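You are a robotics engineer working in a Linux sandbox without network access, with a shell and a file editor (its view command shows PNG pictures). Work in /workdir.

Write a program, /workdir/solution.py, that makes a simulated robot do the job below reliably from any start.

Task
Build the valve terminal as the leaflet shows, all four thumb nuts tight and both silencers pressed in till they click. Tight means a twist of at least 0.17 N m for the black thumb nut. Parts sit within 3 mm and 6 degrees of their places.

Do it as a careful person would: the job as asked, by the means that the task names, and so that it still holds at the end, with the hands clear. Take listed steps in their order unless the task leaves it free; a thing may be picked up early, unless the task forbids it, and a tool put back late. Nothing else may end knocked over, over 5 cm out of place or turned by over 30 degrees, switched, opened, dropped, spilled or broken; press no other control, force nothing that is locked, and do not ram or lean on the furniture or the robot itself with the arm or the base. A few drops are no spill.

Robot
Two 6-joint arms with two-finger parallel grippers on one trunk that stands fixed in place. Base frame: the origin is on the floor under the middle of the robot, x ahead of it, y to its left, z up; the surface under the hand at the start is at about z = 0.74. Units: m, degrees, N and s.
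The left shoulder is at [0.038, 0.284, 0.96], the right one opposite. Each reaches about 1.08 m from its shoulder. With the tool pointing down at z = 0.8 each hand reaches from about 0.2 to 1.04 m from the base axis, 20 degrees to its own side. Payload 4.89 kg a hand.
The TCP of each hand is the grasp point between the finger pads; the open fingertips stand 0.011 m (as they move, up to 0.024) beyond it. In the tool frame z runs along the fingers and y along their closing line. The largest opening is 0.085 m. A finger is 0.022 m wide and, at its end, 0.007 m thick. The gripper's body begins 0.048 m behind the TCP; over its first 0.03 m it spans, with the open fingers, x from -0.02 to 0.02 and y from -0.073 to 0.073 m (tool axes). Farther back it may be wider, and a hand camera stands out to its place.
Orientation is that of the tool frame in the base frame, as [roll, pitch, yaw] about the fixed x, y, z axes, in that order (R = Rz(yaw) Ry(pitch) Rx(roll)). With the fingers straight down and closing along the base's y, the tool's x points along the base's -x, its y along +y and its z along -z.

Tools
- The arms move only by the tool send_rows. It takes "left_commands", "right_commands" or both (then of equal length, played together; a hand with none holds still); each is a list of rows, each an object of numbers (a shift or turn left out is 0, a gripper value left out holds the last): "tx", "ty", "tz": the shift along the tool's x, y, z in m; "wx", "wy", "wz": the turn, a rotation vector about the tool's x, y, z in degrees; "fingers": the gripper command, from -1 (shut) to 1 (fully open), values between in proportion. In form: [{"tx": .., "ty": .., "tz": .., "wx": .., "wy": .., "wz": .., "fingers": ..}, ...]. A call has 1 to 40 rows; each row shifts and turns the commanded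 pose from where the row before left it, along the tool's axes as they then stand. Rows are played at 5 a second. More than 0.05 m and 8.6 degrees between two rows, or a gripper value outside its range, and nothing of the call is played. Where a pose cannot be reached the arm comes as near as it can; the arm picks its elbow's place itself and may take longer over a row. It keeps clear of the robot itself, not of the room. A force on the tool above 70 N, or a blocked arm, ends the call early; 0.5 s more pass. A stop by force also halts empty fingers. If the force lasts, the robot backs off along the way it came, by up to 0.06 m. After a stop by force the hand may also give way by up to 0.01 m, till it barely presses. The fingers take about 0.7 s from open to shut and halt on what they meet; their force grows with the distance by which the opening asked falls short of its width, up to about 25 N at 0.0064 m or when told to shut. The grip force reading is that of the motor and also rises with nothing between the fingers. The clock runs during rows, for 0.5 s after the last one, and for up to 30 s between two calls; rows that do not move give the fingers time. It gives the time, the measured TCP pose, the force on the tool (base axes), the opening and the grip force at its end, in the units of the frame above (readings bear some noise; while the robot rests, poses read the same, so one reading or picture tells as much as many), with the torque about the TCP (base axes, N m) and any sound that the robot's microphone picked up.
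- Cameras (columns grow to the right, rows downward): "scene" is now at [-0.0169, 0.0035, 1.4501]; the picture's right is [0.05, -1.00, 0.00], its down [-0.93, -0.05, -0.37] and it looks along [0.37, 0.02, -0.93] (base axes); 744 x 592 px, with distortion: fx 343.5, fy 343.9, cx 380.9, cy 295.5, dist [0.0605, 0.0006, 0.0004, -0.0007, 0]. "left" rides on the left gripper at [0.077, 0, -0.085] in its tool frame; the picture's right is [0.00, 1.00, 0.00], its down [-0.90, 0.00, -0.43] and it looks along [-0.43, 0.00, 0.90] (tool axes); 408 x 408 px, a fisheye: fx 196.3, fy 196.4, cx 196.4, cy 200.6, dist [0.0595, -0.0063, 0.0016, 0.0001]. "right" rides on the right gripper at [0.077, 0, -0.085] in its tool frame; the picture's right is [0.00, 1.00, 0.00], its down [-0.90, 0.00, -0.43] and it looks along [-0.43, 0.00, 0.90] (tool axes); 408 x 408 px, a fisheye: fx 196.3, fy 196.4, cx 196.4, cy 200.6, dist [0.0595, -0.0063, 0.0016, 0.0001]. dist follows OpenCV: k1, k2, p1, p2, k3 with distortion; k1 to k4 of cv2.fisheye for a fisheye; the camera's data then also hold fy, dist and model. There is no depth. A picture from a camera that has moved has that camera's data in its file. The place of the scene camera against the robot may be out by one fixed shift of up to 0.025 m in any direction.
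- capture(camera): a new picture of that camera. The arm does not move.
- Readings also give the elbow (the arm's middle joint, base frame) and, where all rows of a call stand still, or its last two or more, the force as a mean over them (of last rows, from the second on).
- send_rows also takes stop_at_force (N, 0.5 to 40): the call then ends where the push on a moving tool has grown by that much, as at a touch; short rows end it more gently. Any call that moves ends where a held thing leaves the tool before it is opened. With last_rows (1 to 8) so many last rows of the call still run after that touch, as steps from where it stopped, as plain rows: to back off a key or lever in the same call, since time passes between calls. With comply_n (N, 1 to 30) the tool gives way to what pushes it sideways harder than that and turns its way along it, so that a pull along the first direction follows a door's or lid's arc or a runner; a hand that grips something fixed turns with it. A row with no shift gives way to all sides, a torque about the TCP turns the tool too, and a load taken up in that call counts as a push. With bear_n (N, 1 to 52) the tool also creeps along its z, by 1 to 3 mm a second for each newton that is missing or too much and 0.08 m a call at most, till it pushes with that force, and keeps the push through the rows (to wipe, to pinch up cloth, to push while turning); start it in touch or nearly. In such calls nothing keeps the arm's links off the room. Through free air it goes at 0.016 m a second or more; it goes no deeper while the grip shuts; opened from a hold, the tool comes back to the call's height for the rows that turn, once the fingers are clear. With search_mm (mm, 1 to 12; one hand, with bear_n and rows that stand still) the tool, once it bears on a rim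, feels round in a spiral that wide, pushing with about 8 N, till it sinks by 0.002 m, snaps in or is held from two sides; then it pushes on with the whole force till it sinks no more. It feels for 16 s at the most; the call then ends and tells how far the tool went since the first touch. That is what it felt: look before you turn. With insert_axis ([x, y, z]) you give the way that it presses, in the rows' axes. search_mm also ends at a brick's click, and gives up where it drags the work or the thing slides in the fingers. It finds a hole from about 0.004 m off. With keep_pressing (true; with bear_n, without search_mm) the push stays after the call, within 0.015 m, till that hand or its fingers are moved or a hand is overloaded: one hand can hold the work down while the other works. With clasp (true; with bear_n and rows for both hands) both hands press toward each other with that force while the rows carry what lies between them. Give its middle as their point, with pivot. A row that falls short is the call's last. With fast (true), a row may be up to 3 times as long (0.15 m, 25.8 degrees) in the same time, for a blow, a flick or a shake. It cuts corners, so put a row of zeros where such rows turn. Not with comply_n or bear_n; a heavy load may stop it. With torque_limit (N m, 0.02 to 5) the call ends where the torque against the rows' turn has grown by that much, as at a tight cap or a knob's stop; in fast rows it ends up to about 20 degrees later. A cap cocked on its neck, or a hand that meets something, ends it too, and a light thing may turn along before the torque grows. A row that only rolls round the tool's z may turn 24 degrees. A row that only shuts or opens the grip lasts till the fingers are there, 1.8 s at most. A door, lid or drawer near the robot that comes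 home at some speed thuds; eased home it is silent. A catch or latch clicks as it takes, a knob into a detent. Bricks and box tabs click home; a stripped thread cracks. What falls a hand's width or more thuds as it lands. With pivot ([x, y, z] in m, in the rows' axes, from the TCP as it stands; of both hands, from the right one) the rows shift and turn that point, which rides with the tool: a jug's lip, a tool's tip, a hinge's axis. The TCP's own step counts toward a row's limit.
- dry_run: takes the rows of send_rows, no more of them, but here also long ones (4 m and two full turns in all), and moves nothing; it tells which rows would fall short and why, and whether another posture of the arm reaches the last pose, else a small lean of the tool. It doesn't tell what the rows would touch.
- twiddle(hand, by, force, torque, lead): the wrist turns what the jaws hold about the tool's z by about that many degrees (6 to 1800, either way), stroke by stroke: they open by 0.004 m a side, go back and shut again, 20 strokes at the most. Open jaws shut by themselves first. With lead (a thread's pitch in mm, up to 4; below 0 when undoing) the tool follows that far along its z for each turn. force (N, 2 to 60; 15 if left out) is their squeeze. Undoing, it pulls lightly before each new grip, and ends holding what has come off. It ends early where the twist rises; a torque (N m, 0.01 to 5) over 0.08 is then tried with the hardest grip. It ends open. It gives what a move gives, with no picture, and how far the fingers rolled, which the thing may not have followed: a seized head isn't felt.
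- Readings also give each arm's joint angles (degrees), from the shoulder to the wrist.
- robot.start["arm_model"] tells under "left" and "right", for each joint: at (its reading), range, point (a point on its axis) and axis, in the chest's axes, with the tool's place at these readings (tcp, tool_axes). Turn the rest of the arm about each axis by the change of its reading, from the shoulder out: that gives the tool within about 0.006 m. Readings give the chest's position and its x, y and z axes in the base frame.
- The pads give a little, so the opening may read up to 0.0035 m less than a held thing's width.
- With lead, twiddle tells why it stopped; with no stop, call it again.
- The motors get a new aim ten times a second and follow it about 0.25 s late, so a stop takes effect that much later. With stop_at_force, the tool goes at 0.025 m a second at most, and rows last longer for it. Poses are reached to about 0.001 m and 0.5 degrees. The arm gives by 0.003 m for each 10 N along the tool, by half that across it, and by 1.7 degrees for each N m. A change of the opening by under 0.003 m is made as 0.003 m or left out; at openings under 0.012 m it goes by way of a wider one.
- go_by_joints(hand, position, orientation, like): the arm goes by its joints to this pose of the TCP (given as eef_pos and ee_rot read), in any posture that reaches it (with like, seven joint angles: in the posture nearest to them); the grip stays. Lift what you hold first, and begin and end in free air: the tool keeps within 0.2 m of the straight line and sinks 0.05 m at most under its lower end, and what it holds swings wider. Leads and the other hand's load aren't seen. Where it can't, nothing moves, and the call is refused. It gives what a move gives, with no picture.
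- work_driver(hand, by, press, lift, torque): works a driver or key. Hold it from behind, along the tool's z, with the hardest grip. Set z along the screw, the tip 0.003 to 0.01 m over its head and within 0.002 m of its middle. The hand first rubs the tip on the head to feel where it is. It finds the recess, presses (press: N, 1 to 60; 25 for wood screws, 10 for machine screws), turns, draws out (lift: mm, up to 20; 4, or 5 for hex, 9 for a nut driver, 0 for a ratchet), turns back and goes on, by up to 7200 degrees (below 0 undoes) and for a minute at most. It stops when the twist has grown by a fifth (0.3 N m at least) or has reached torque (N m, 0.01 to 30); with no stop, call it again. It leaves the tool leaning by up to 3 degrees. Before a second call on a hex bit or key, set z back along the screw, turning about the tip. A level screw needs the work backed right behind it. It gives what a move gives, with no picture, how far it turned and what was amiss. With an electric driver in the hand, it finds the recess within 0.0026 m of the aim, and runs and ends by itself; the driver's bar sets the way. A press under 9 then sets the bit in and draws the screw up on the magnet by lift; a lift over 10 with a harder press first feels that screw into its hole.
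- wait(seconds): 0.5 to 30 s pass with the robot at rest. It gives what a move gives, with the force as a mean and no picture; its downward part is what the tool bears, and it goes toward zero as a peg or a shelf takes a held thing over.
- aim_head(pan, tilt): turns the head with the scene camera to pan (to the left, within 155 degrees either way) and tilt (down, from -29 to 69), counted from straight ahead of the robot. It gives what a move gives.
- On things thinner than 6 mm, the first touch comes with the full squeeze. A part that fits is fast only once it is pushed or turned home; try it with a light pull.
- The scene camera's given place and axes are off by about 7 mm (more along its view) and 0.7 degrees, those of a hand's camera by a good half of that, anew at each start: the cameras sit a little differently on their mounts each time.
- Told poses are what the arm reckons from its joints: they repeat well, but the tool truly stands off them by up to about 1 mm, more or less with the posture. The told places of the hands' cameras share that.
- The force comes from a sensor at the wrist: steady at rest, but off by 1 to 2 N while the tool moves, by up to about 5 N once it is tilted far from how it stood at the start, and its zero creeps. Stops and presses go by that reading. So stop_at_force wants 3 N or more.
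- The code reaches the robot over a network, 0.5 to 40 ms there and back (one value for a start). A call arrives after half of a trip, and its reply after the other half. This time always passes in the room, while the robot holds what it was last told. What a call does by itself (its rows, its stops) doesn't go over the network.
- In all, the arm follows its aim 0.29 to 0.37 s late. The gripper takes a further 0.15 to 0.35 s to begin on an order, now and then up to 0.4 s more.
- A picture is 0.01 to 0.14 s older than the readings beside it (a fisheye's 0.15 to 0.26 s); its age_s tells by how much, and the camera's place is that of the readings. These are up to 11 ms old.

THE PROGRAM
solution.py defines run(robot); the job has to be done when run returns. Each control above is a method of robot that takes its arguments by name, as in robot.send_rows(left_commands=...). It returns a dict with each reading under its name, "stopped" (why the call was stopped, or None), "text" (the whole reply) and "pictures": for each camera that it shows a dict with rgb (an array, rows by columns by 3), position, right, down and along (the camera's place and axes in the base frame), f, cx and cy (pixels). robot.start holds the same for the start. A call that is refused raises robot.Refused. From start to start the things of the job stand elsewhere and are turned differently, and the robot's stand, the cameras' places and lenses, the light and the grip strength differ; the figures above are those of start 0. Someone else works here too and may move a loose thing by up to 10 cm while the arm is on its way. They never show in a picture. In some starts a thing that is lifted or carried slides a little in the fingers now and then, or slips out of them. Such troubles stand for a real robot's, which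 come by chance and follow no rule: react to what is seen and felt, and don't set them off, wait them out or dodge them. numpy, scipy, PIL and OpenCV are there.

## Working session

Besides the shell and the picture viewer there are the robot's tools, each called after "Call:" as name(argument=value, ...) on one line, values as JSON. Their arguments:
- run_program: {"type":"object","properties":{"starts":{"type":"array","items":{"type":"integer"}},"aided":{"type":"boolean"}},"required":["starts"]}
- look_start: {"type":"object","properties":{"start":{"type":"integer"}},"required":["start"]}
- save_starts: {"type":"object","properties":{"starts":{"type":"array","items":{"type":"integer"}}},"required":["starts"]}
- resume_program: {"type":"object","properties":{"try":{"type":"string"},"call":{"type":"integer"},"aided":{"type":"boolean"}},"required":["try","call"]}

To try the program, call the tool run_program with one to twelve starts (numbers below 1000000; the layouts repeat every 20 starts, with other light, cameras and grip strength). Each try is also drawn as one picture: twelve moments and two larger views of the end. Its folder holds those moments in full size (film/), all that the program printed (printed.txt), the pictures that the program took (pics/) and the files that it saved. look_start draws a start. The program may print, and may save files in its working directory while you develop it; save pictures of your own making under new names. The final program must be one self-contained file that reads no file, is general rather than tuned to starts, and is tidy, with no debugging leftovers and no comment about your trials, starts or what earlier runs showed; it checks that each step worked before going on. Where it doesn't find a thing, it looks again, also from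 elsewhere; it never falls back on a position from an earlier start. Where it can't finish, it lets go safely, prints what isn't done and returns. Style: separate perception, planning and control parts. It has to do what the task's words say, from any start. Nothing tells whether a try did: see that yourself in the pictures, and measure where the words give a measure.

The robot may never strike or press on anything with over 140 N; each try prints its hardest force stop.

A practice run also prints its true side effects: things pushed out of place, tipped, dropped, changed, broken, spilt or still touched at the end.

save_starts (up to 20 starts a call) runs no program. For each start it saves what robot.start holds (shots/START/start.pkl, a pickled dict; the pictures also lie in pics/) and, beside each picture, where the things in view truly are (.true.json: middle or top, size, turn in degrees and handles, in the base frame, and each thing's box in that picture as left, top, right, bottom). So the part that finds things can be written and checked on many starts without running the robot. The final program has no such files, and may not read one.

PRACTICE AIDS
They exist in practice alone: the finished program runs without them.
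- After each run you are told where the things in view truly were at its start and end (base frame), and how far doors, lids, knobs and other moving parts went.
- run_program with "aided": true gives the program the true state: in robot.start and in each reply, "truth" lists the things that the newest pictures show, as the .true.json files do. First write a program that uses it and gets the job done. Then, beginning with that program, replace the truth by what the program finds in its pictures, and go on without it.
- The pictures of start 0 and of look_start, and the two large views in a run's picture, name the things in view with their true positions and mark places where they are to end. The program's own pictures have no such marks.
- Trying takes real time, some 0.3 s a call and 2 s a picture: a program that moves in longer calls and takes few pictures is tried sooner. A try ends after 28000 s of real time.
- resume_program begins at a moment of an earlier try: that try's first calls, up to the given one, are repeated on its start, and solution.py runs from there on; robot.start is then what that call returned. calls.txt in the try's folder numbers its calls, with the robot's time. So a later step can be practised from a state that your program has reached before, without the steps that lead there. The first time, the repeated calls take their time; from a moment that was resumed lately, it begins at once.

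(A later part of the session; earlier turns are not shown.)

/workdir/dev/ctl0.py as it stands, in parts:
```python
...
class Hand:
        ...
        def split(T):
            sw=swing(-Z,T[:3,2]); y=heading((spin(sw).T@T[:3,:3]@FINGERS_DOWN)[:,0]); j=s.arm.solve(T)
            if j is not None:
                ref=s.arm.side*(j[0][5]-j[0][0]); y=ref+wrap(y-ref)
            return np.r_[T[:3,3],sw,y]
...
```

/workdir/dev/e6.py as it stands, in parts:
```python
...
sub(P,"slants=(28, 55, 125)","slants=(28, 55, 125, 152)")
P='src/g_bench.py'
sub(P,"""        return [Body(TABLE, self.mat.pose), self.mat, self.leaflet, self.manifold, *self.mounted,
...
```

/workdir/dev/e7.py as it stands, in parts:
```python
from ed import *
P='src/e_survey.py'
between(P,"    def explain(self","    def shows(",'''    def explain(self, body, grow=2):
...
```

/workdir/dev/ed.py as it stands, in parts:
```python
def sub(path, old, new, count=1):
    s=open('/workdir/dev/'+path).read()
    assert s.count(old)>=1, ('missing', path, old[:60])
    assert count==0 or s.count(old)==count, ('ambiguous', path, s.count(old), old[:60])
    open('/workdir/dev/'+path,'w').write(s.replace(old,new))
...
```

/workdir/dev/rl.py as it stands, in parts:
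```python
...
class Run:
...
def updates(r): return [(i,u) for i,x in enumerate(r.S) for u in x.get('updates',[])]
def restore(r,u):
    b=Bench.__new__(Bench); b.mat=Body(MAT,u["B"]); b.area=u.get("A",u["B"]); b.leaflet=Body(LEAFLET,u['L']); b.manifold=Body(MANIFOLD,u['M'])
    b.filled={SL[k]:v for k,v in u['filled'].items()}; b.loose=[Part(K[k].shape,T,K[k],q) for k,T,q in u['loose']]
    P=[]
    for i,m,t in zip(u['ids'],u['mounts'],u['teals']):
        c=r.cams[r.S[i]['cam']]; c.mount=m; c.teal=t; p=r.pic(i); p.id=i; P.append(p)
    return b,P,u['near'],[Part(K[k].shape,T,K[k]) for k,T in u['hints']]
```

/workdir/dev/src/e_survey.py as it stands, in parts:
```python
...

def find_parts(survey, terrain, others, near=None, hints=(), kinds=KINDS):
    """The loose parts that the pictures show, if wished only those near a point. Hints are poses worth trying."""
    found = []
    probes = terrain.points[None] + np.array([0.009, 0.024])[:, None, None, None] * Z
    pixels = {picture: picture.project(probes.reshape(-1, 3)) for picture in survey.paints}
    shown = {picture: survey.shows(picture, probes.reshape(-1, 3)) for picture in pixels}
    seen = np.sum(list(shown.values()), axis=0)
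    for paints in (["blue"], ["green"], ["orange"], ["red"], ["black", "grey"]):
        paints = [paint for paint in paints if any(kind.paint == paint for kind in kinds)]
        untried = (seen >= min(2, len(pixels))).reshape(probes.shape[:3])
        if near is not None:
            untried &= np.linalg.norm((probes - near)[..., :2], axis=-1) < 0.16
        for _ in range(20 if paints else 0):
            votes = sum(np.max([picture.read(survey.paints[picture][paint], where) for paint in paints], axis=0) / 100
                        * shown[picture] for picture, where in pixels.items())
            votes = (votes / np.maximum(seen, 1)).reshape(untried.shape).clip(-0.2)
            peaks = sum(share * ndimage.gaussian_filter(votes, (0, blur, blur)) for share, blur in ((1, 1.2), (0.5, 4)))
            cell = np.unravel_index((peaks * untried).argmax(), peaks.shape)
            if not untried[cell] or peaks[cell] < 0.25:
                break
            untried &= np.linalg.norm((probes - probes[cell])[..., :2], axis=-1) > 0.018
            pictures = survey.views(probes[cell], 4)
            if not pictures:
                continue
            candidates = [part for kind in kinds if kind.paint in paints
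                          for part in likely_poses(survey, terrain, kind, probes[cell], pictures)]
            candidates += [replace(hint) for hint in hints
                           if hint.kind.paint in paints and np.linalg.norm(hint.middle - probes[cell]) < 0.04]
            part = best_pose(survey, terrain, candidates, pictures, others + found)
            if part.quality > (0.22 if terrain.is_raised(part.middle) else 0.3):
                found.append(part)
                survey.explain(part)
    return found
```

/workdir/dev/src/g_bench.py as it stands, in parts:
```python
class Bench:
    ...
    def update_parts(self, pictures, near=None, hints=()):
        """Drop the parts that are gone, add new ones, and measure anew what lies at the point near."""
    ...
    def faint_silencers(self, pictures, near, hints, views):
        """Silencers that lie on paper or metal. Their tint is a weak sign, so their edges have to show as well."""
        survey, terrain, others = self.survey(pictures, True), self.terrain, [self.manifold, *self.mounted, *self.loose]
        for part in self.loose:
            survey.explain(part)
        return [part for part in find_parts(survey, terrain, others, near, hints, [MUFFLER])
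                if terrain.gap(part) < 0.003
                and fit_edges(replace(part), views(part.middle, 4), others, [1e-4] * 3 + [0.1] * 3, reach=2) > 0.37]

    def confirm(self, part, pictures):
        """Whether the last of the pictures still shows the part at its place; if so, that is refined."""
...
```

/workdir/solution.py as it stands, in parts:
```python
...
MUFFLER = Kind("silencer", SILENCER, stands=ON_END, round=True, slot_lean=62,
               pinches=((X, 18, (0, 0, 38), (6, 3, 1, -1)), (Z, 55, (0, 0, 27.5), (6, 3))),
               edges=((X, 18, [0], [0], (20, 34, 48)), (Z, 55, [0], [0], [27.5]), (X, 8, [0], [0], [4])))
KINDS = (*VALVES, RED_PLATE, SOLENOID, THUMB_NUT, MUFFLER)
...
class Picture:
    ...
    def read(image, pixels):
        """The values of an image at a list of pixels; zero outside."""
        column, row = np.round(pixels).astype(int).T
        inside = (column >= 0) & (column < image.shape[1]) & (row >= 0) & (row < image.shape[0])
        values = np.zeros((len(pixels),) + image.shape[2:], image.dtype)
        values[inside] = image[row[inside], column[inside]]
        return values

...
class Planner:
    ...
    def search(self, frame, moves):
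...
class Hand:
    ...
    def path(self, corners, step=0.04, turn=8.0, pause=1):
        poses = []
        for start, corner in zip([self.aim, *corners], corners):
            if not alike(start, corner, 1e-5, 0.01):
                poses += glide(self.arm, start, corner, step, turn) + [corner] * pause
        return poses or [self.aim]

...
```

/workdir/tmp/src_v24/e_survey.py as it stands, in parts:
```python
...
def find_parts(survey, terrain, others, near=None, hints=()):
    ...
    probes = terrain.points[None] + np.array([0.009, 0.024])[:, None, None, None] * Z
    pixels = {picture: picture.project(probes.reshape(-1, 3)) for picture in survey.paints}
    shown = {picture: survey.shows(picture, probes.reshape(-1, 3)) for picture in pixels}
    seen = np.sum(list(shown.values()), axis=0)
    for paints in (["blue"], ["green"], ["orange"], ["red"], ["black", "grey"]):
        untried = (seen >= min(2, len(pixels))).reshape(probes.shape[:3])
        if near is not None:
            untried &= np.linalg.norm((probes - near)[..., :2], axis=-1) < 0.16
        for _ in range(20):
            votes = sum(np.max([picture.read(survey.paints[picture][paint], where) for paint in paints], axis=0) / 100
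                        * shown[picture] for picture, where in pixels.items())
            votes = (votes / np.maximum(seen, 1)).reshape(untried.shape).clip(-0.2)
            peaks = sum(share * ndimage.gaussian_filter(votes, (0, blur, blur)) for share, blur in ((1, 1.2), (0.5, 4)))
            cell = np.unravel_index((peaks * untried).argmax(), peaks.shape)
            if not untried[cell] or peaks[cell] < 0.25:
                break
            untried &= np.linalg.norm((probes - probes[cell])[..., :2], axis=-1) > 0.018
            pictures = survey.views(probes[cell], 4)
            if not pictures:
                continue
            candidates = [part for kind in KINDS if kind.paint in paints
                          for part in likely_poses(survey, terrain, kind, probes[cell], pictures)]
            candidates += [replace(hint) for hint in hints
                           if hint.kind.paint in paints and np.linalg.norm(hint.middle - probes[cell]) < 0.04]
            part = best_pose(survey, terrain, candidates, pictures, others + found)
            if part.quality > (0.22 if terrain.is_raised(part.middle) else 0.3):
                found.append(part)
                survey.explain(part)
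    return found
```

```bash
cd /workdir/dev; cat > /tmp/p4.py <<'E'
import sys; sys.path.insert(0,'/workdir/dev'); from ed import *
sub('src/e_survey.py','''def find_parts(survey, terrain, others, near=None, hints=(), kinds=KINDS):
''','''PAINT_GROUPS = (["blue"], ["green"], ["orange"], ["red"], ["black", "grey"])


def find_parts(survey, terrain, others, near=None, hints=(), groups=PAINT_GROUPS):
''')
sub('src/e_survey.py','''    for paints in (["blue"], ["green"], ["orange"], ["red"], ["black", "grey"]):
        paints = [paint for paint in paints if any(kind.paint == paint for kind in kinds)]
''','''    for paints in groups:
''')
sub('src/e_survey.py','range(20 if paints else 0)','range(20)')
sub('src/e_survey.py','for kind in kinds if kind.paint in paints','for kind in KINDS if kind.paint in paints')
sub('src/g_bench.py','near, hints, [MUFFLER])','near, hints, [[MUFFLER.paint]])')
E
python /tmp/p4.py; cat > /tmp/k6.py <<'E'
import sys; sys.path.insert(0,'/workdir/dev'); exec(open('rl.py').read())
r=Run('030_start151'); U=dict(updates(r))
for i in (269,):
    b,P,near,hints=restore(r,U[i]); b.update_parts(P,near,hints); print([(p.kind.name,p.middle,round(float(p.quality),2)) for p in b.loose], b.confirm(b.loose[-1],P))
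E
OMP_NUM_THREADS=1 python /tmp/k6.py; python build.py; cp -r src /workdir/tmp/src_v25; awk 'length>120' ../solution.py; python -m pyflakes ../solution.py 2>&1 | head; python - <<'E'
import ast,re,collections
s=open('/workdir/solution.py').read(); t=ast.parse(s); words=collections.Counter(re.findall(r'[A-Za-z_]\w*',s))
names=[n.name for n in ast.walk(t) if isinstance(n,(ast.FunctionDef,ast.ClassDef))]+[x.id for n in t.body if isinstance(n,ast.Assign) for g in n.targets for x in ast.walk(g) if isinstance(x,ast.Name)]
print('unused',[n for n in names if words[n]<2])
print([l for l in s.split('\n') if re.search(r'truth|open\(|pickle|debug|TODO|trial[s ]|start \d|run \d',l)])
E
sed -n 1,130p ../solution.py; grep -n -B2 -A2 "^def grid_of" ../solution.py
```

```text
[('silencer', array([0.644, 0.111, 0.817]), 0.46)] True
2220 lines
python3.13: No module named pyflakes
unused []
['                for trial in (change + step, change - step):', '    camera, survey, trials = pictures[0].camera, Survey(pictures), []', '        trials.append((share, manifold.pose, camera.mount))', '    share, manifold.pose, camera.mount = max(trials, key=lambda trial: trial[0])', '        self.obstacles, self.trials = bench.obstacles(without=part), 0', '        """Whether the hand can go along its fingers to this pose, shut there, and rise, while trials are left."""', '        self.trials += 1', '        return (self.trials < self.TRIALS', '            self.trials = 0', '            self.trials = 0', '            if self.trials >= self.TRIALS or any(np.linalg.norm(point - other) < 0.07 for other in tried):']
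"""Builds the valve terminal as its leaflet shows.

Perception fits models of the mat, the manifold and the parts to the pictures of the head and hand cameras.
Planning finds grasps, places where a part can be turned over or handed on, and ways round the obstacles.
Control carries the steps out by touch, checks each of them, and looks and plans again after a setback.
"""
import collections
import contextlib
import copy
import functools
import itertools
from dataclasses import dataclass, replace

import cv2
import numpy as np
from scipy import ndimage
from scipy.spatial.transform import Rotation


# =====================================================================================
# Geometry.  Lengths are in metres, angles in degrees, poses are 4 x 4 matrices.
# =====================================================================================

MM = 0.001
X, Y, Z = np.eye(3)
HANDS = ("left", "right")


def unit(v):
    return v / (np.linalg.norm(v, axis=-1, keepdims=True) + 1e-12)


def pose(position=(0, 0, 0), rotation=np.eye(3)):
    result = np.eye(4)
    result[:3, :3], result[:3, 3] = rotation, position
    return result


def spin(vector):
    """The rotation matrix of a rotation vector."""
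    return cv2.Rodrigues(np.radians(np.asarray(vector, float)))[0]


def spin_of(rotation):
    return Rotation.from_matrix(rotation).as_rotvec(degrees=True)


def turned(vector):
    return pose(rotation=spin(vector))


def shifted(frame, by):
    return pose(frame[:3, 3] + by, frame[:3, :3])


def raised(frame, height):
    """The pose moved up to that height, if it is lower."""
    return shifted(frame, Z * max(0, height - frame[2, 3]))


def inverse(frame):
    return pose(-frame[:3, :3].T @ frame[:3, 3], frame[:3, :3].T)


def carry(frame, points):
    return np.asarray(points, float) @ frame[:3, :3].T + frame[:3, 3]


def angle_between(a, b):
    return np.degrees(np.arccos(np.clip(unit(a) @ unit(b), -1, 1)))


def swing(a, b):
    """The rotation vector of the shortest turn from direction a to direction b."""
    axis = np.cross(a, b)
    return unit(axis if np.linalg.norm(axis) > 1e-9 else np.cross(a, (0, 1, 0.01))) * angle_between(a, b)


def heading(vector):
    return np.degrees(np.arctan2(vector[1], vector[0]))


def wrap(angle):
    return (angle + 180) % 360 - 180


def gap(a, b):
    """Distance and angle between two poses."""
    return np.linalg.norm(a[:3, 3] - b[:3, 3]), np.linalg.norm(spin_of(a[:3, :3].T @ b[:3, :3]))


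def alike(a, b, distance, angle):
    """Whether two poses differ by less than that distance and that angle."""
    return all(np.less(gap(a, b), (distance, angle)))


FINGERS_DOWN = np.diag([-1.0, 1.0, -1.0])


def pointing_down(position, yaw=0.0, lean=0.0):
    """A tool pose. At yaw 0 the camera is on the robot's side; a positive lean raises it."""
    return pose(position, spin(Z * yaw) @ spin(Y * lean) @ FINGERS_DOWN)


def backed(tool, distance):
    """A tool pose drawn back along its fingers."""
    return shifted(tool, -tool[:3, 2] * distance)


def lean_of(tool):
    return angle_between(tool[:3, 2], -Z)


class Solid:
    """A convex prism between two outlines (in mm), and points along its edges.

    A smooth solid is round: its side edges show only as its outline.  A mark is a patch of
    paint on the solid listed before it.  Only the edges of sharp solids are looked for."""

    def __init__(self, low, high, paint=None, smooth=False, mark=False, sharp=True):
        low, high = np.array(low, float) * MM, np.array(high, float) * MM
        self.paint, self.mark, self.sharp, self.corners = paint, mark, sharp, np.vstack([low, high])
        self.middle = self.corners.mean(axis=0)
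        low_next, high_next = np.roll(low, -1, axis=0), np.roll(high, -1, axis=0)
        sides = unit(np.cross(low_next - low, high - low))
        sides *= np.sign(np.sum(sides * (low - self.middle), axis=1))[:, None]
        lid = unit(np.cross(high[1] - high[0], high[2] - high[0]))
        lid *= np.sign(lid @ (high[0] - self.middle))
        self.lid, self.normals = lid, np.vstack([sides, lid, -lid])
        self.offsets = (self.corners @ self.normals.T).max(axis=0)
891-
892-
893:def grid_of(shape, frame, xs, ys, yaws):
894-    return [Body(shape, frame @ pose((x, y, 0), spin(Z * yaw))) for x, y, yaw in itertools.product(xs, ys, yaws)]
895-
```

Call:
run_program(starts=[203,216,217,219,200,204,206,209,212,215])

```text
start 203: the program ran to its end; ended at 1715 s after 1092 calls; force stops 0; side effects: none; picture: runs/032_start203/film.png
truly, at the start (base frame, m): valve manifold middle [0.583, 0.08, 0.806], turned -90.0 degrees; blue valve middle [0.634, 0.297, 0.774], turned 95.0 degrees; solenoid coil middle [0.592, 0.347, 0.767], turned 81.0 degrees; green valve middle [0.409, 0.226, 0.774], turned -141.0 degrees; solenoid coil middle [0.487, 0.235, 0.767], turned -177.0 degrees; orange valve middle [0.461, 0.31, 0.774], turned -100.0 degrees; solenoid coil middle [0.435, 0.117, 0.767], turned 107.0 degrees; red blanking plate middle [0.393, -0.116, 0.76], turned -26.0 degrees; black thumb nut middle [0.451, -0.329, 0.752], turned 111.0 degrees; black thumb nut middle [0.632, -0.279, 0.759], turned 34.0 degrees; black thumb nut middle [0.544, -0.132, 0.759], turned 15.0 degrees; black thumb nut middle [0.487, 0.019, 0.759], turned 36.0 degrees; white silencer middle [0.688, -0.165, 0.779], turned -88.0 degrees; white silencer middle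 [0.406, -0.015, 0.779], turned 77.0 degrees; valve terminal board middle [0.533, 0.08, 0.755], turned -90.0 degrees
truly, at the end (base frame, m): valve manifold middle [0.583, 0.08, 0.806], turned -90.0 degrees; blue valve middle [0.583, 0.183, 0.812], turned -90.0 degrees; solenoid coil middle [0.615, 0.079, 0.835], turned -90.0 degrees; green valve middle [0.584, 0.132, 0.812], turned -90.0 degrees; solenoid coil middle [0.615, 0.184, 0.835], turned -90.0 degrees; orange valve middle [0.584, 0.08, 0.812], turned -90.0 degrees; solenoid coil middle [0.615, 0.132, 0.835], turned -90.0 degrees; red blanking plate middle [0.584, 0.028, 0.798], turned -90.0 degrees; black thumb nut middle [0.607, 0.08, 0.857], turned 61.0 degrees; black thumb nut middle [0.607, 0.132, 0.857], turned 18.0 degrees; black thumb nut middle [0.607, 0.184, 0.857], turned -6.0 degrees; black thumb nut middle [0.607, 0.028, 0.813], turned -7.0 degrees; white silencer middle [0.608, -0.03, 0.82], turned -93.0 degrees; white silencer middle [0.558, -0.03, 0.82], turned 81.0 degrees
The valve terminal is built.

start 216: the program ran to its end; ended at 1808 s after 1137 calls; force stops 0; side effects: none; picture: runs/032_start216/film.png
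truly, at the start (base frame, m): valve manifold middle [0.708, 0.023, 0.806], turned 89.0 degrees; blue valve middle [0.598, 0.472, 0.774], turned -149.0 degrees; solenoid coil middle [0.512, 0.439, 0.767], turned 14.0 degrees; green valve middle [0.687, 0.261, 0.774], turned -83.0 degrees; solenoid coil middle [0.707, 0.426, 0.767], turned -161.0 degrees; orange valve middle [0.555, 0.226, 0.774], turned -80.0 degrees; solenoid coil middle [0.64, 0.353, 0.767], turned 90.0 degrees; red blanking plate middle [0.533, 0.135, 0.76], turned -113.0 degrees; black thumb nut middle [0.496, -0.141, 0.759], turned -80.0 degrees; black thumb nut middle [0.7, -0.285, 0.759], turned 90.0 degrees; black thumb nut middle [0.564, -0.303, 0.759], turned -77.0 degrees; black thumb nut middle [0.595, -0.194, 0.759], turned -52.0 degrees; white silencer middle [0.492, -0.056, 0.779], turned 107.0 degrees; white silencer middle [0.705, -0.177, 0.779], turned -44.0 degrees; valve terminal board middle [0.649, 0.087, 0.755], turned -89.0 degrees
truly, at the end (base frame, m): valve manifold middle [0.709, 0.024, 0.806], turned 89.0 degrees; blue valve middle [0.706, -0.079, 0.812], turned 89.0 degrees; solenoid coil middle [0.677, 0.025, 0.835], turned 89.0 degrees; green valve middle [0.708, -0.028, 0.812], turned 88.0 degrees; solenoid coil middle [0.676, -0.027, 0.835], turned 89.0 degrees; orange valve middle [0.708, 0.025, 0.812], turned 89.0 degrees; solenoid coil middle [0.676, -0.079, 0.835], turned 90.0 degrees; red blanking plate middle [0.709, 0.076, 0.798], turned 89.0 degrees; black thumb nut middle [0.682, -0.08, 0.857], turned -98.0 degrees; black thumb nut middle [0.683, -0.028, 0.857], turned 68.0 degrees; black thumb nut middle [0.685, 0.024, 0.857], turned -97.0 degrees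; black thumb nut middle [0.686, 0.076, 0.813], turned -73.0 degrees; white silencer middle [0.686, 0.134, 0.82], turned 109.0 degrees; white silencer middle [0.736, 0.133, 0.82], turned -44.0 degrees
silencer 2: the silencer comes to rest on nothing
The valve terminal is built.

start 217: the program ran to its end; ended at 1737 s after 1125 calls; force stops 0; side effects: none; picture: runs/032_start217/film.png
truly, at the start (base frame, m): valve manifold middle [0.595, -0.068, 0.806], turned -80.0 degrees; blue valve middle [0.559, 0.184, 0.774], turned -102.0 degrees; solenoid coil middle [0.379, 0.095, 0.767], turned 88.0 degrees; green valve middle [0.584, 0.382, 0.753], turned -75.0 degrees; solenoid coil middle [0.517, 0.12, 0.767], turned -89.0 degrees; orange valve middle [0.574, 0.28, 0.774], turned -89.0 degrees; solenoid coil middle [0.452, 0.258, 0.767], turned -37.0 degrees; red blanking plate middle [0.446, -0.247, 0.76], turned -7.0 degrees; black thumb nut middle [0.382, -0.23, 0.759], turned 12.0 degrees; black thumb nut middle [0.642, -0.298, 0.759], turned -2.0 degrees; black thumb nut middle [0.386, -0.182, 0.759], turned -179.0 degrees; black thumb nut middle [0.431, -0.089, 0.759], turned -119.0 degrees; white silencer middle [0.49, -0.422, 0.779], turned -93.0 degrees; white silencer middle [0.34, -0.264, 0.779], turned 129.0 degrees; valve terminal leaflet middle [0.821, -0.123, 0.873], turned -85.0 degrees; valve terminal board middle [0.493, -0.058, 0.755], turned -92.0 degrees
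truly, at the end (base frame, m): valve manifold middle [0.596, -0.069, 0.806], turned -80.0 degrees; blue valve middle [0.578, 0.033, 0.812], turned -80.0 degrees; solenoid coil middle [0.617, -0.013, 0.835], turned -80.0 degrees; green valve middle [0.587, -0.018, 0.812], turned -80.0 degrees; solenoid coil middle [0.609, 0.038, 0.835], turned -80.0 degrees; orange valve middle [0.595, -0.07, 0.812], turned -80.0 degrees; solenoid coil middle [0.627, -0.064, 0.835], turned -80.0 degrees; red blanking plate middle [0.604, -0.12, 0.798], turned -80.0 degrees; black thumb nut middle [0.619, -0.065, 0.857], turned -16.0 degrees; black thumb nut middle [0.628, -0.116, 0.813], turned -62.0 degrees; black thumb nut middle [0.61, -0.014, 0.857], turned 149.0 degrees; black thumb nut middle [0.601, 0.038, 0.857], turned -142.0 degrees; white silencer middle [0.639, -0.173, 0.82], turned -81.0 degrees; white silencer middle [0.59, -0.182, 0.82], turned 133.0 degrees
The valve terminal is built.

start 219: the program ran to its end; ended at 1882 s after 1148 calls; force stops 0; side effects: none; picture: runs/032_start219/film.png
truly, at the start (base frame, m): valve manifold middle [0.794, -0.023, 0.806], turned -90.0 degrees; blue valve middle [0.892, 0.178, 0.774], turned 49.0 degrees; solenoid coil middle [0.662, 0.04, 0.767], turned 29.0 degrees; green valve middle [0.785, 0.163, 0.774], turned 79.0 degrees; solenoid coil middle [0.616, 0.365, 0.767], turned -59.0 degrees; orange valve middle [0.674, 0.3, 0.774], turned -92.0 degrees; solenoid coil middle [0.723, 0.369, 0.767], turned -156.0 degrees; red blanking plate middle [0.821, -0.281, 0.76], turned 16.0 degrees; black thumb nut middle [0.9, -0.295, 0.759], turned -142.0 degrees; black thumb nut middle [0.601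, -0.33, 0.759], turned -82.0 degrees; black thumb nut middle [0.761, -0.394, 0.759], turned 8.0 degrees; black thumb nut middle [0.668, -0.337, 0.759], turned -113.0 degrees; white silencer middle [0.597, -0.17, 0.779], turned -108.0 degrees; white silencer middle [0.754, -0.295, 0.779], turned -166.0 degrees; valve terminal board middle [0.744, -0.023, 0.755], turned -90.0 degrees
truly, at the end (base frame, m): valve manifold middle [0.794, -0.023, 0.806], turned -90.0 degrees; blue valve middle [0.794, 0.08, 0.812], turned -90.0 degrees; solenoid coil middle [0.825, 0.081, 0.835], turned -90.0 degrees; green valve middle [0.794, 0.029, 0.812], turned -90.0 degrees; solenoid coil middle [0.825, -0.024, 0.835], turned -90.0 degrees; orange valve middle [0.793, -0.024, 0.812], turned -90.0 degrees; solenoid coil middle [0.826, 0.028, 0.835], turned -91.0 degrees; red blanking plate middle [0.794, -0.076, 0.798], turned -91.0 degrees; black thumb nut middle [0.818, -0.076, 0.813], turned -114.0 degrees; black thumb nut middle [0.818, 0.028, 0.857], turned -100.0 degrees; black thumb nut middle [0.818, -0.024, 0.857], turned -7.0 degrees; black thumb nut middle [0.818, 0.08, 0.857], turned -121.0 degrees; white silencer middle [0.769, -0.133, 0.82], turned -104.0 degrees; white silencer middle [0.819, -0.134, 0.82], turned -160.0 degrees
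The valve terminal is built.

start 200: the program ran to its end; ended at 1805 s after 1175 calls; force stops 0; side effects: none; picture: runs/032_start200/film.png
truly, at the start (base frame, m): valve manifold middle [0.374, 0.023, 0.806], turned -37.0 degrees; blue valve middle [0.351, 0.46, 0.753], turned 27.0 degrees; solenoid coil middle [0.294, 0.363, 0.767], turned -72.0 degrees; green valve middle [0.424, 0.233, 0.774], turned -21.0 degrees; solenoid coil middle [0.351, 0.307, 0.767], turned -71.0 degrees; orange valve middle [0.518, 0.449, 0.77], turned -41.0 degrees; solenoid coil middle [0.339, 0.258, 0.767], turned 92.0 degrees; red blanking plate middle [0.391, -0.342, 0.76], turned -95.0 degrees; black thumb nut middle [0.284, -0.185, 0.759], turned -81.0 degrees; black thumb nut middle [0.237, -0.151, 0.759], turned -178.0 degrees; black thumb nut middle [0.244, -0.265, 0.759], turned 146.0 degrees; black thumb nut middle [0.482, -0.229, 0.759], turned -90.0 degrees; white silencer middle [0.552, -0.222, 0.767], turned 72.0 degrees; white silencer middle [0.288, -0.343, 0.779], turned -33.0 degrees; valve terminal leaflet middle [0.738, -0.016, 0.873], turned -90.0 degrees; valve terminal board middle [0.383, 0.03, 0.755], turned -90.0 degrees
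truly, at the end (base frame, m): valve manifold middle [0.375, 0.023, 0.806], turned -37.0 degrees; blue valve middle [0.292, 0.086, 0.812], turned -37.0 degrees; solenoid coil middle [0.394, 0.048, 0.835], turned -37.0 degrees; green valve middle [0.334, 0.055, 0.812], turned -37.0 degrees; solenoid coil middle [0.353, 0.079, 0.835], turned -37.0 degrees; orange valve middle [0.375, 0.024, 0.812], turned -38.0 degrees; solenoid coil middle [0.311, 0.11, 0.835], turned -37.0 degrees; red blanking plate middle [0.417, -0.008, 0.798], turned -37.0 degrees; black thumb nut middle [0.431, 0.011, 0.813], turned -96.0 degrees; black thumb nut middle [0.306, 0.105, 0.857], turned 159.0 degrees; black thumb nut middle [0.389, 0.042, 0.857], turned 127.0 degrees; black thumb nut middle [0.348, 0.074, 0.857], turned -103.0 degrees; white silencer middle [0.477, -0.023, 0.82], turned 71.0 degrees; white silencer middle [0.447, -0.063, 0.82], turned -29.0 degrees
blue valve: the blue valve slipped out of the fingers
The valve terminal is built.

start 204: the program ran to its end; ended at 1859 s after 1155 calls; force stops 0; side effects: none; picture: runs/032_start204/film.png
truly, at the start (base frame, m): valve manifold middle [0.583, 0.08, 0.806], turned -90.0 degrees; blue valve middle [0.473, 0.285, 0.774], turned 71.0 degrees; solenoid coil middle [0.483, 0.503, 0.754], turned -38.0 degrees; green valve middle [0.465, 0.069, 0.774], turned 178.0 degrees; solenoid coil middle [0.723, 0.24, 0.754], turned -87.0 degrees; orange valve middle [0.661, 0.465, 0.774], turned -69.0 degrees; solenoid coil middle [0.397, 0.208, 0.767], turned -163.0 degrees; red blanking plate middle [0.522, -0.253, 0.76], turned 3.0 degrees; black thumb nut middle [0.703, 0.064, 0.75],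 turned -65.0 degrees; black thumb nut middle [0.447, -0.232, 0.759], turned -123.0 degrees; black thumb nut middle [0.394, 0.031, 0.759], turned 122.0 degrees; black thumb nut middle [0.445, 0.143, 0.759], turned 93.0 degrees; white silencer middle [0.415, -0.184, 0.779], turned -141.0 degrees; white silencer middle [0.397, -0.135, 0.779], turned -161.0 degrees; valve terminal leaflet middle [0.88, 0.179, 0.873], turned -93.0 degrees; valve terminal board middle [0.533, 0.08, 0.755], turned -90.0 degrees
truly, at the end (base frame, m): valve manifold middle [0.583, 0.08, 0.806], turned -90.0 degrees; blue valve middle [0.583, 0.184, 0.812], turned -90.0 degrees; solenoid coil middle [0.614, 0.079, 0.835], turned -90.0 degrees; green valve middle [0.584, 0.132, 0.812], turned -90.0 degrees; solenoid coil middle [0.615, 0.184, 0.835], turned -90.0 degrees; orange valve middle [0.584, 0.08, 0.812], turned -90.0 degrees; solenoid coil middle [0.614, 0.132, 0.835], turned -89.0 degrees; red blanking plate middle [0.583, 0.028, 0.798], turned -90.0 degrees; black thumb nut middle [0.607, 0.028, 0.813], turned -113.0 degrees; black thumb nut middle [0.607, 0.08, 0.857], turned -136.0 degrees; black thumb nut middle [0.607, 0.132, 0.857], turned 106.0 degrees; black thumb nut middle [0.607, 0.184, 0.857], turned 74.0 degrees; white silencer middle [0.558, -0.03, 0.82], turned -137.0 degrees; white silencer middle [0.608, -0.03, 0.82], turned -156.0 degrees
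The valve terminal is built.

start 206: the program ran to its end; ended at 1870 s after 1179 calls; force stops 0; side effects: none; picture: runs/032_start206/film.png
truly, at the start (base frame, m): valve manifold middle [0.482, 0.031, 0.806], turned -89.0 degrees; blue valve middle [0.632, 0.339, 0.753], turned -158.0 degrees; solenoid coil middle [0.287, 0.301, 0.767], turned 23.0 degrees; green valve middle [0.435, 0.237, 0.774], turned 77.0 degrees; solenoid coil middle [0.364, 0.451, 0.76], turned -33.0 degrees; orange valve middle [0.462, 0.299, 0.774], turned -91.0 degrees; solenoid coil middle [0.295, 0.187, 0.767], turned 153.0 degrees; red blanking plate middle [0.335, 0.027, 0.76], turned 18.0 degrees; black thumb nut middle [0.324, -0.346, 0.759], turned 118.0 degrees; black thumb nut middle [0.558, -0.227, 0.759], turned 123.0 degrees; black thumb nut middle [0.493, -0.316, 0.759], turned -175.0 degrees; black thumb nut middle [0.603, -0.1, 0.752], turned -63.0 degrees; white silencer middle [0.329, -0.09, 0.779], turned 27.0 degrees; white silencer middle [0.413, -0.407, 0.749], turned -4.0 degrees; valve terminal leaflet middle [0.772, 0.012, 0.873], turned -86.0 degrees; valve terminal board middle [0.432, 0.031, 0.755], turned -89.0 degrees
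truly, at the end (base frame, m): valve manifold middle [0.482, 0.031, 0.806], turned -89.0 degrees; blue valve middle [0.482, 0.135, 0.812], turned -90.0 degrees; solenoid coil middle [0.513, 0.083, 0.835], turned -89.0 degrees; green valve middle [0.482, 0.083, 0.812], turned -90.0 degrees; solenoid coil middle [0.514, 0.031, 0.835], turned -90.0 degrees; orange valve middle [0.482, 0.03, 0.812], turned -90.0 degrees; solenoid coil middle [0.512, 0.134, 0.835], turned -89.0 degrees; red blanking plate middle [0.483, -0.022, 0.798], turned -89.0 degrees; black thumb nut middle [0.506, 0.031, 0.857], turned 102.0 degrees; black thumb nut middle [0.505, 0.135, 0.857], turned 106.0 degrees; black thumb nut middle [0.506, 0.083, 0.857], turned 173.0 degrees; black thumb nut middle [0.507, -0.021, 0.813], turned -103.0 degrees; white silencer middle [0.508, -0.079, 0.82], turned 37.0 degrees; white silencer middle [0.458, -0.08, 0.82], turned 154.0 degrees
The valve terminal is built.

start 209: the program ran to its end; ended at 2101 s after 1339 calls; force stops 0; side effects: none; picture: runs/032_start209/film.png
truly, at the start (base frame, m): valve manifold middle [0.49, -0.023, 0.805], turned 178.0 degrees; blue valve middle [0.552, 0.121, 0.774], turned 103.0 degrees; solenoid coil middle [0.498, 0.275, 0.767], turned 61.0 degrees; green valve middle [0.443, 0.164, 0.774], turned 81.0 degrees; solenoid coil middle [0.297, 0.019, 0.767], turned 119.0 degrees; orange valve middle [0.311, 0.373, 0.774], turned 14.0 degrees; solenoid coil middle [0.572, 0.465, 0.754], turned -45.0 degrees; red blanking plate middle [0.605, -0.238, 0.758], turned -66.0 degrees; black thumb nut middle [0.386, 0.112, 0.759], turned 47.0 degrees; black thumb nut middle [0.398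, -0.183, 0.759], turned -141.0 degrees; black thumb nut middle [0.392, -0.382, 0.75], turned -1.0 degrees; black thumb nut middle [0.483, -0.354, 0.759], turned 27.0 degrees; white silencer middle [0.281, -0.191, 0.779], turned -149.0 degrees; white silencer middle [0.334, -0.303, 0.779], turned 39.0 degrees; valve terminal board middle [0.433, 0.03, 0.755], turned -90.0 degrees; valve terminal leaflet middle [0.789, -0.027, 0.873], turned -86.0 degrees
truly, at the end (base frame, m): valve manifold middle [0.489, -0.023, 0.805], turned 178.0 degrees; blue valve middle [0.593, -0.028, 0.81], turned 178.0 degrees; solenoid coil middle [0.541, -0.056, 0.833], turned 177.0 degrees; green valve middle [0.541, -0.026, 0.81], turned 177.0 degrees; solenoid coil middle [0.592, -0.058, 0.833], turned 178.0 degrees; orange valve middle [0.489, -0.024, 0.811], turned 178.0 degrees; solenoid coil middle [0.488, -0.054, 0.834], turned 179.0 degrees; red blanking plate middle [0.437, -0.02, 0.797], turned 178.0 degrees; black thumb nut middle [0.592, -0.051, 0.855], turned 37.0 degrees; black thumb nut middle [0.436, -0.045, 0.813], turned -143.0 degrees; black thumb nut middle [0.489, -0.047, 0.856], turned -41.0 degrees; black thumb nut middle [0.541, -0.049, 0.856], turned 4.0 degrees; white silencer middle [0.378, -0.044, 0.82], turned -169.0 degrees; white silencer middle [0.38, 0.006, 0.82], turned 40.0 degrees
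orange valve: the orange valve slipped out of the fingers
orange valve: the orange valve slipped out of the fingers
coil on the orange valve: the coil slipped out of the fingers
thumb nut on the blue valve: the thumb nut is no longer where it was seen
The valve terminal is built.

start 212: the program ran to its end; ended at 2066 s after 1307 calls; force stops 0; side effects: none; picture: runs/032_start212/film.png
truly, at the start (base frame, m): valve manifold middle [0.429, -0.015, 0.806], turned -90.0 degrees; blue valve middle [0.253, 0.058, 0.774], turned -86.0 degrees; solenoid coil middle [0.412, 0.371, 0.767], turned 49.0 degrees; green valve middle [0.558, 0.11, 0.77], turned -33.0 degrees; solenoid coil middle [0.526, 0.368, 0.767], turned 165.0 degrees; orange valve middle [0.327, 0.253, 0.774], turned -106.0 degrees; solenoid coil middle [0.575, 0.206, 0.754], turned -104.0 degrees; red blanking plate middle [0.398, -0.239, 0.76], turned 23.0 degrees; black thumb nut middle [0.319, -0.116, 0.759], turned 151.0 degrees; black thumb nut middle [0.29, -0.05, 0.759], turned -53.0 degrees; black thumb nut middle [0.259, -0.387, 0.759], turned 98.0 degrees; black thumb nut middle [0.24, -0.17, 0.759], turned -63.0 degrees; white silencer middle [0.584, -0.041, 0.749], turned 99.0 degrees; white silencer middle [0.524, -0.323, 0.779], turned 134.0 degrees; valve terminal leaflet middle [0.728, -0.08, 0.873], turned -87.0 degrees; valve terminal board middle [0.379, -0.015, 0.755], turned -90.0 degrees
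truly, at the end (base frame, m): valve manifold middle [0.43, -0.016, 0.806], turned -90.0 degrees; blue valve middle [0.43, 0.089, 0.812], turned -90.0 degrees; solenoid coil middle [0.46, 0.036, 0.835], turned -90.0 degrees; green valve middle [0.43, 0.036, 0.812], turned -90.0 degrees; solenoid coil middle [0.461, -0.016, 0.835], turned -90.0 degrees; orange valve middle [0.43, -0.016, 0.812], turned -90.0 degrees; solenoid coil middle [0.461, 0.088, 0.835], turned -90.0 degrees; red blanking plate middle [0.429, -0.067, 0.798], turned -90.0 degrees; black thumb nut middle [0.454, -0.067, 0.813], turned 139.0 degrees; black thumb nut middle [0.453, 0.089, 0.857], turned -67.0 degrees; black thumb nut middle [0.454, -0.015, 0.857], turned 82.0 degrees; black thumb nut middle [0.454, 0.037, 0.857], turned -86.0 degrees; white silencer middle [0.405, -0.126, 0.82], turned 50.0 degrees; white silencer middle [0.455, -0.125, 0.82], turned 135.0 degrees
The valve terminal is built.

start 215: the program ran to its end; ended at 1953 s after 1201 calls; force stops 0; side effects: none; picture: runs/032_start215/film.png
truly, at the start (base frame, m): valve manifold middle [0.433, 0.03, 0.806], turned -90.0 degrees; blue valve middle [0.54, 0.414, 0.774], turned -72.0 degrees; solenoid coil middle [0.323, 0.103, 0.767], turned 45.0 degrees; green valve middle [0.444, 0.217, 0.774], turned 84.0 degrees; solenoid coil middle [0.345, 0.244, 0.767], turned 100.0 degrees; orange valve middle [0.392, 0.467, 0.759], turned -157.0 degrees; solenoid coil middle [0.564, 0.224, 0.76], turned -79.0 degrees; red blanking plate middle [0.424, -0.214, 0.76], turned 33.0 degrees; black thumb nut middle [0.491, -0.321, 0.759], turned -166.0 degrees; black thumb nut middle [0.354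, -0.179, 0.759], turned 107.0 degrees; black thumb nut middle [0.434, -0.382, 0.75], turned -71.0 degrees; black thumb nut middle [0.529, -0.172, 0.759], turned 22.0 degrees; white silencer middle [0.337, -0.038, 0.779], turned -105.0 degrees; white silencer middle [0.257, -0.337, 0.779], turned -78.0 degrees; valve terminal leaflet middle [0.73, 0.08, 0.873], turned -91.0 degrees; valve terminal board middle [0.383, 0.03, 0.755], turned -90.0 degrees
truly, at the end (base frame, m): valve manifold middle [0.433, 0.03, 0.806], turned -90.0 degrees; blue valve middle [0.433, 0.134, 0.812], turned -90.0 degrees; solenoid coil middle [0.465, 0.134, 0.835], turned -90.0 degrees; green valve middle [0.433, 0.083, 0.812], turned -90.0 degrees; solenoid coil middle [0.464, 0.082, 0.835], turned -90.0 degrees; orange valve middle [0.433, 0.03, 0.812], turned -90.0 degrees; solenoid coil middle [0.465, 0.03, 0.835], turned -90.0 degrees; red blanking plate middle [0.434, -0.021, 0.798], turned -90.0 degrees; black thumb nut middle [0.457, 0.082, 0.857], turned 178.0 degrees; black thumb nut middle [0.457, -0.022, 0.813], turned 71.0 degrees; black thumb nut middle [0.457, 0.03, 0.857], turned -78.0 degrees; black thumb nut middle [0.457, 0.134, 0.857], turned 10.0 degrees; white silencer middle [0.458, -0.08, 0.82], turned -108.0 degrees; white silencer middle [0.408, -0.08, 0.82], turned -74.0 degrees
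The valve terminal is built.
```

```bash
cd /workdir/runs; ls 032_start209 032_start209/film | head -40; for d in 032_*; do echo $d snaps $(grep -c -i "snap" $d/calls.txt) torque $(grep -c "torque grew" $d/calls.txt); done; tail -5 032_start209/calls.txt | cut -c1-250
```

```text
032_start209:
calls.txt
film
film.png
pics
printed.txt
solution.py

032_start209/film:
00_0s.png
01_41s.png
02_88s.png
03_210s.png
04_328s.png
05_501s.png
06_692s.png
07_858s.png
08_1060s.png
09_1452s.png
10_1788s.png
11_2101s.png
032_start200 snaps 0 torque 0
032_start203 snaps 0 torque 0
032_start204 snaps 0 torque 0
032_start206 snaps 0 torque 0
032_start209 snaps 0 torque 0
032_start212 snaps 0 torque 0
032_start215 snaps 0 torque 0
032_start216 snaps 0 torque 0
032_start217 snaps 0 torque 0
032_start219 snaps 0 torque 0
1335 2094.4 s send_rows
1336 2094.5 s dry_run
1337 2098.8 s send_rows
1338 2099.8 s wait
1339 2101.1 s send_rows
```

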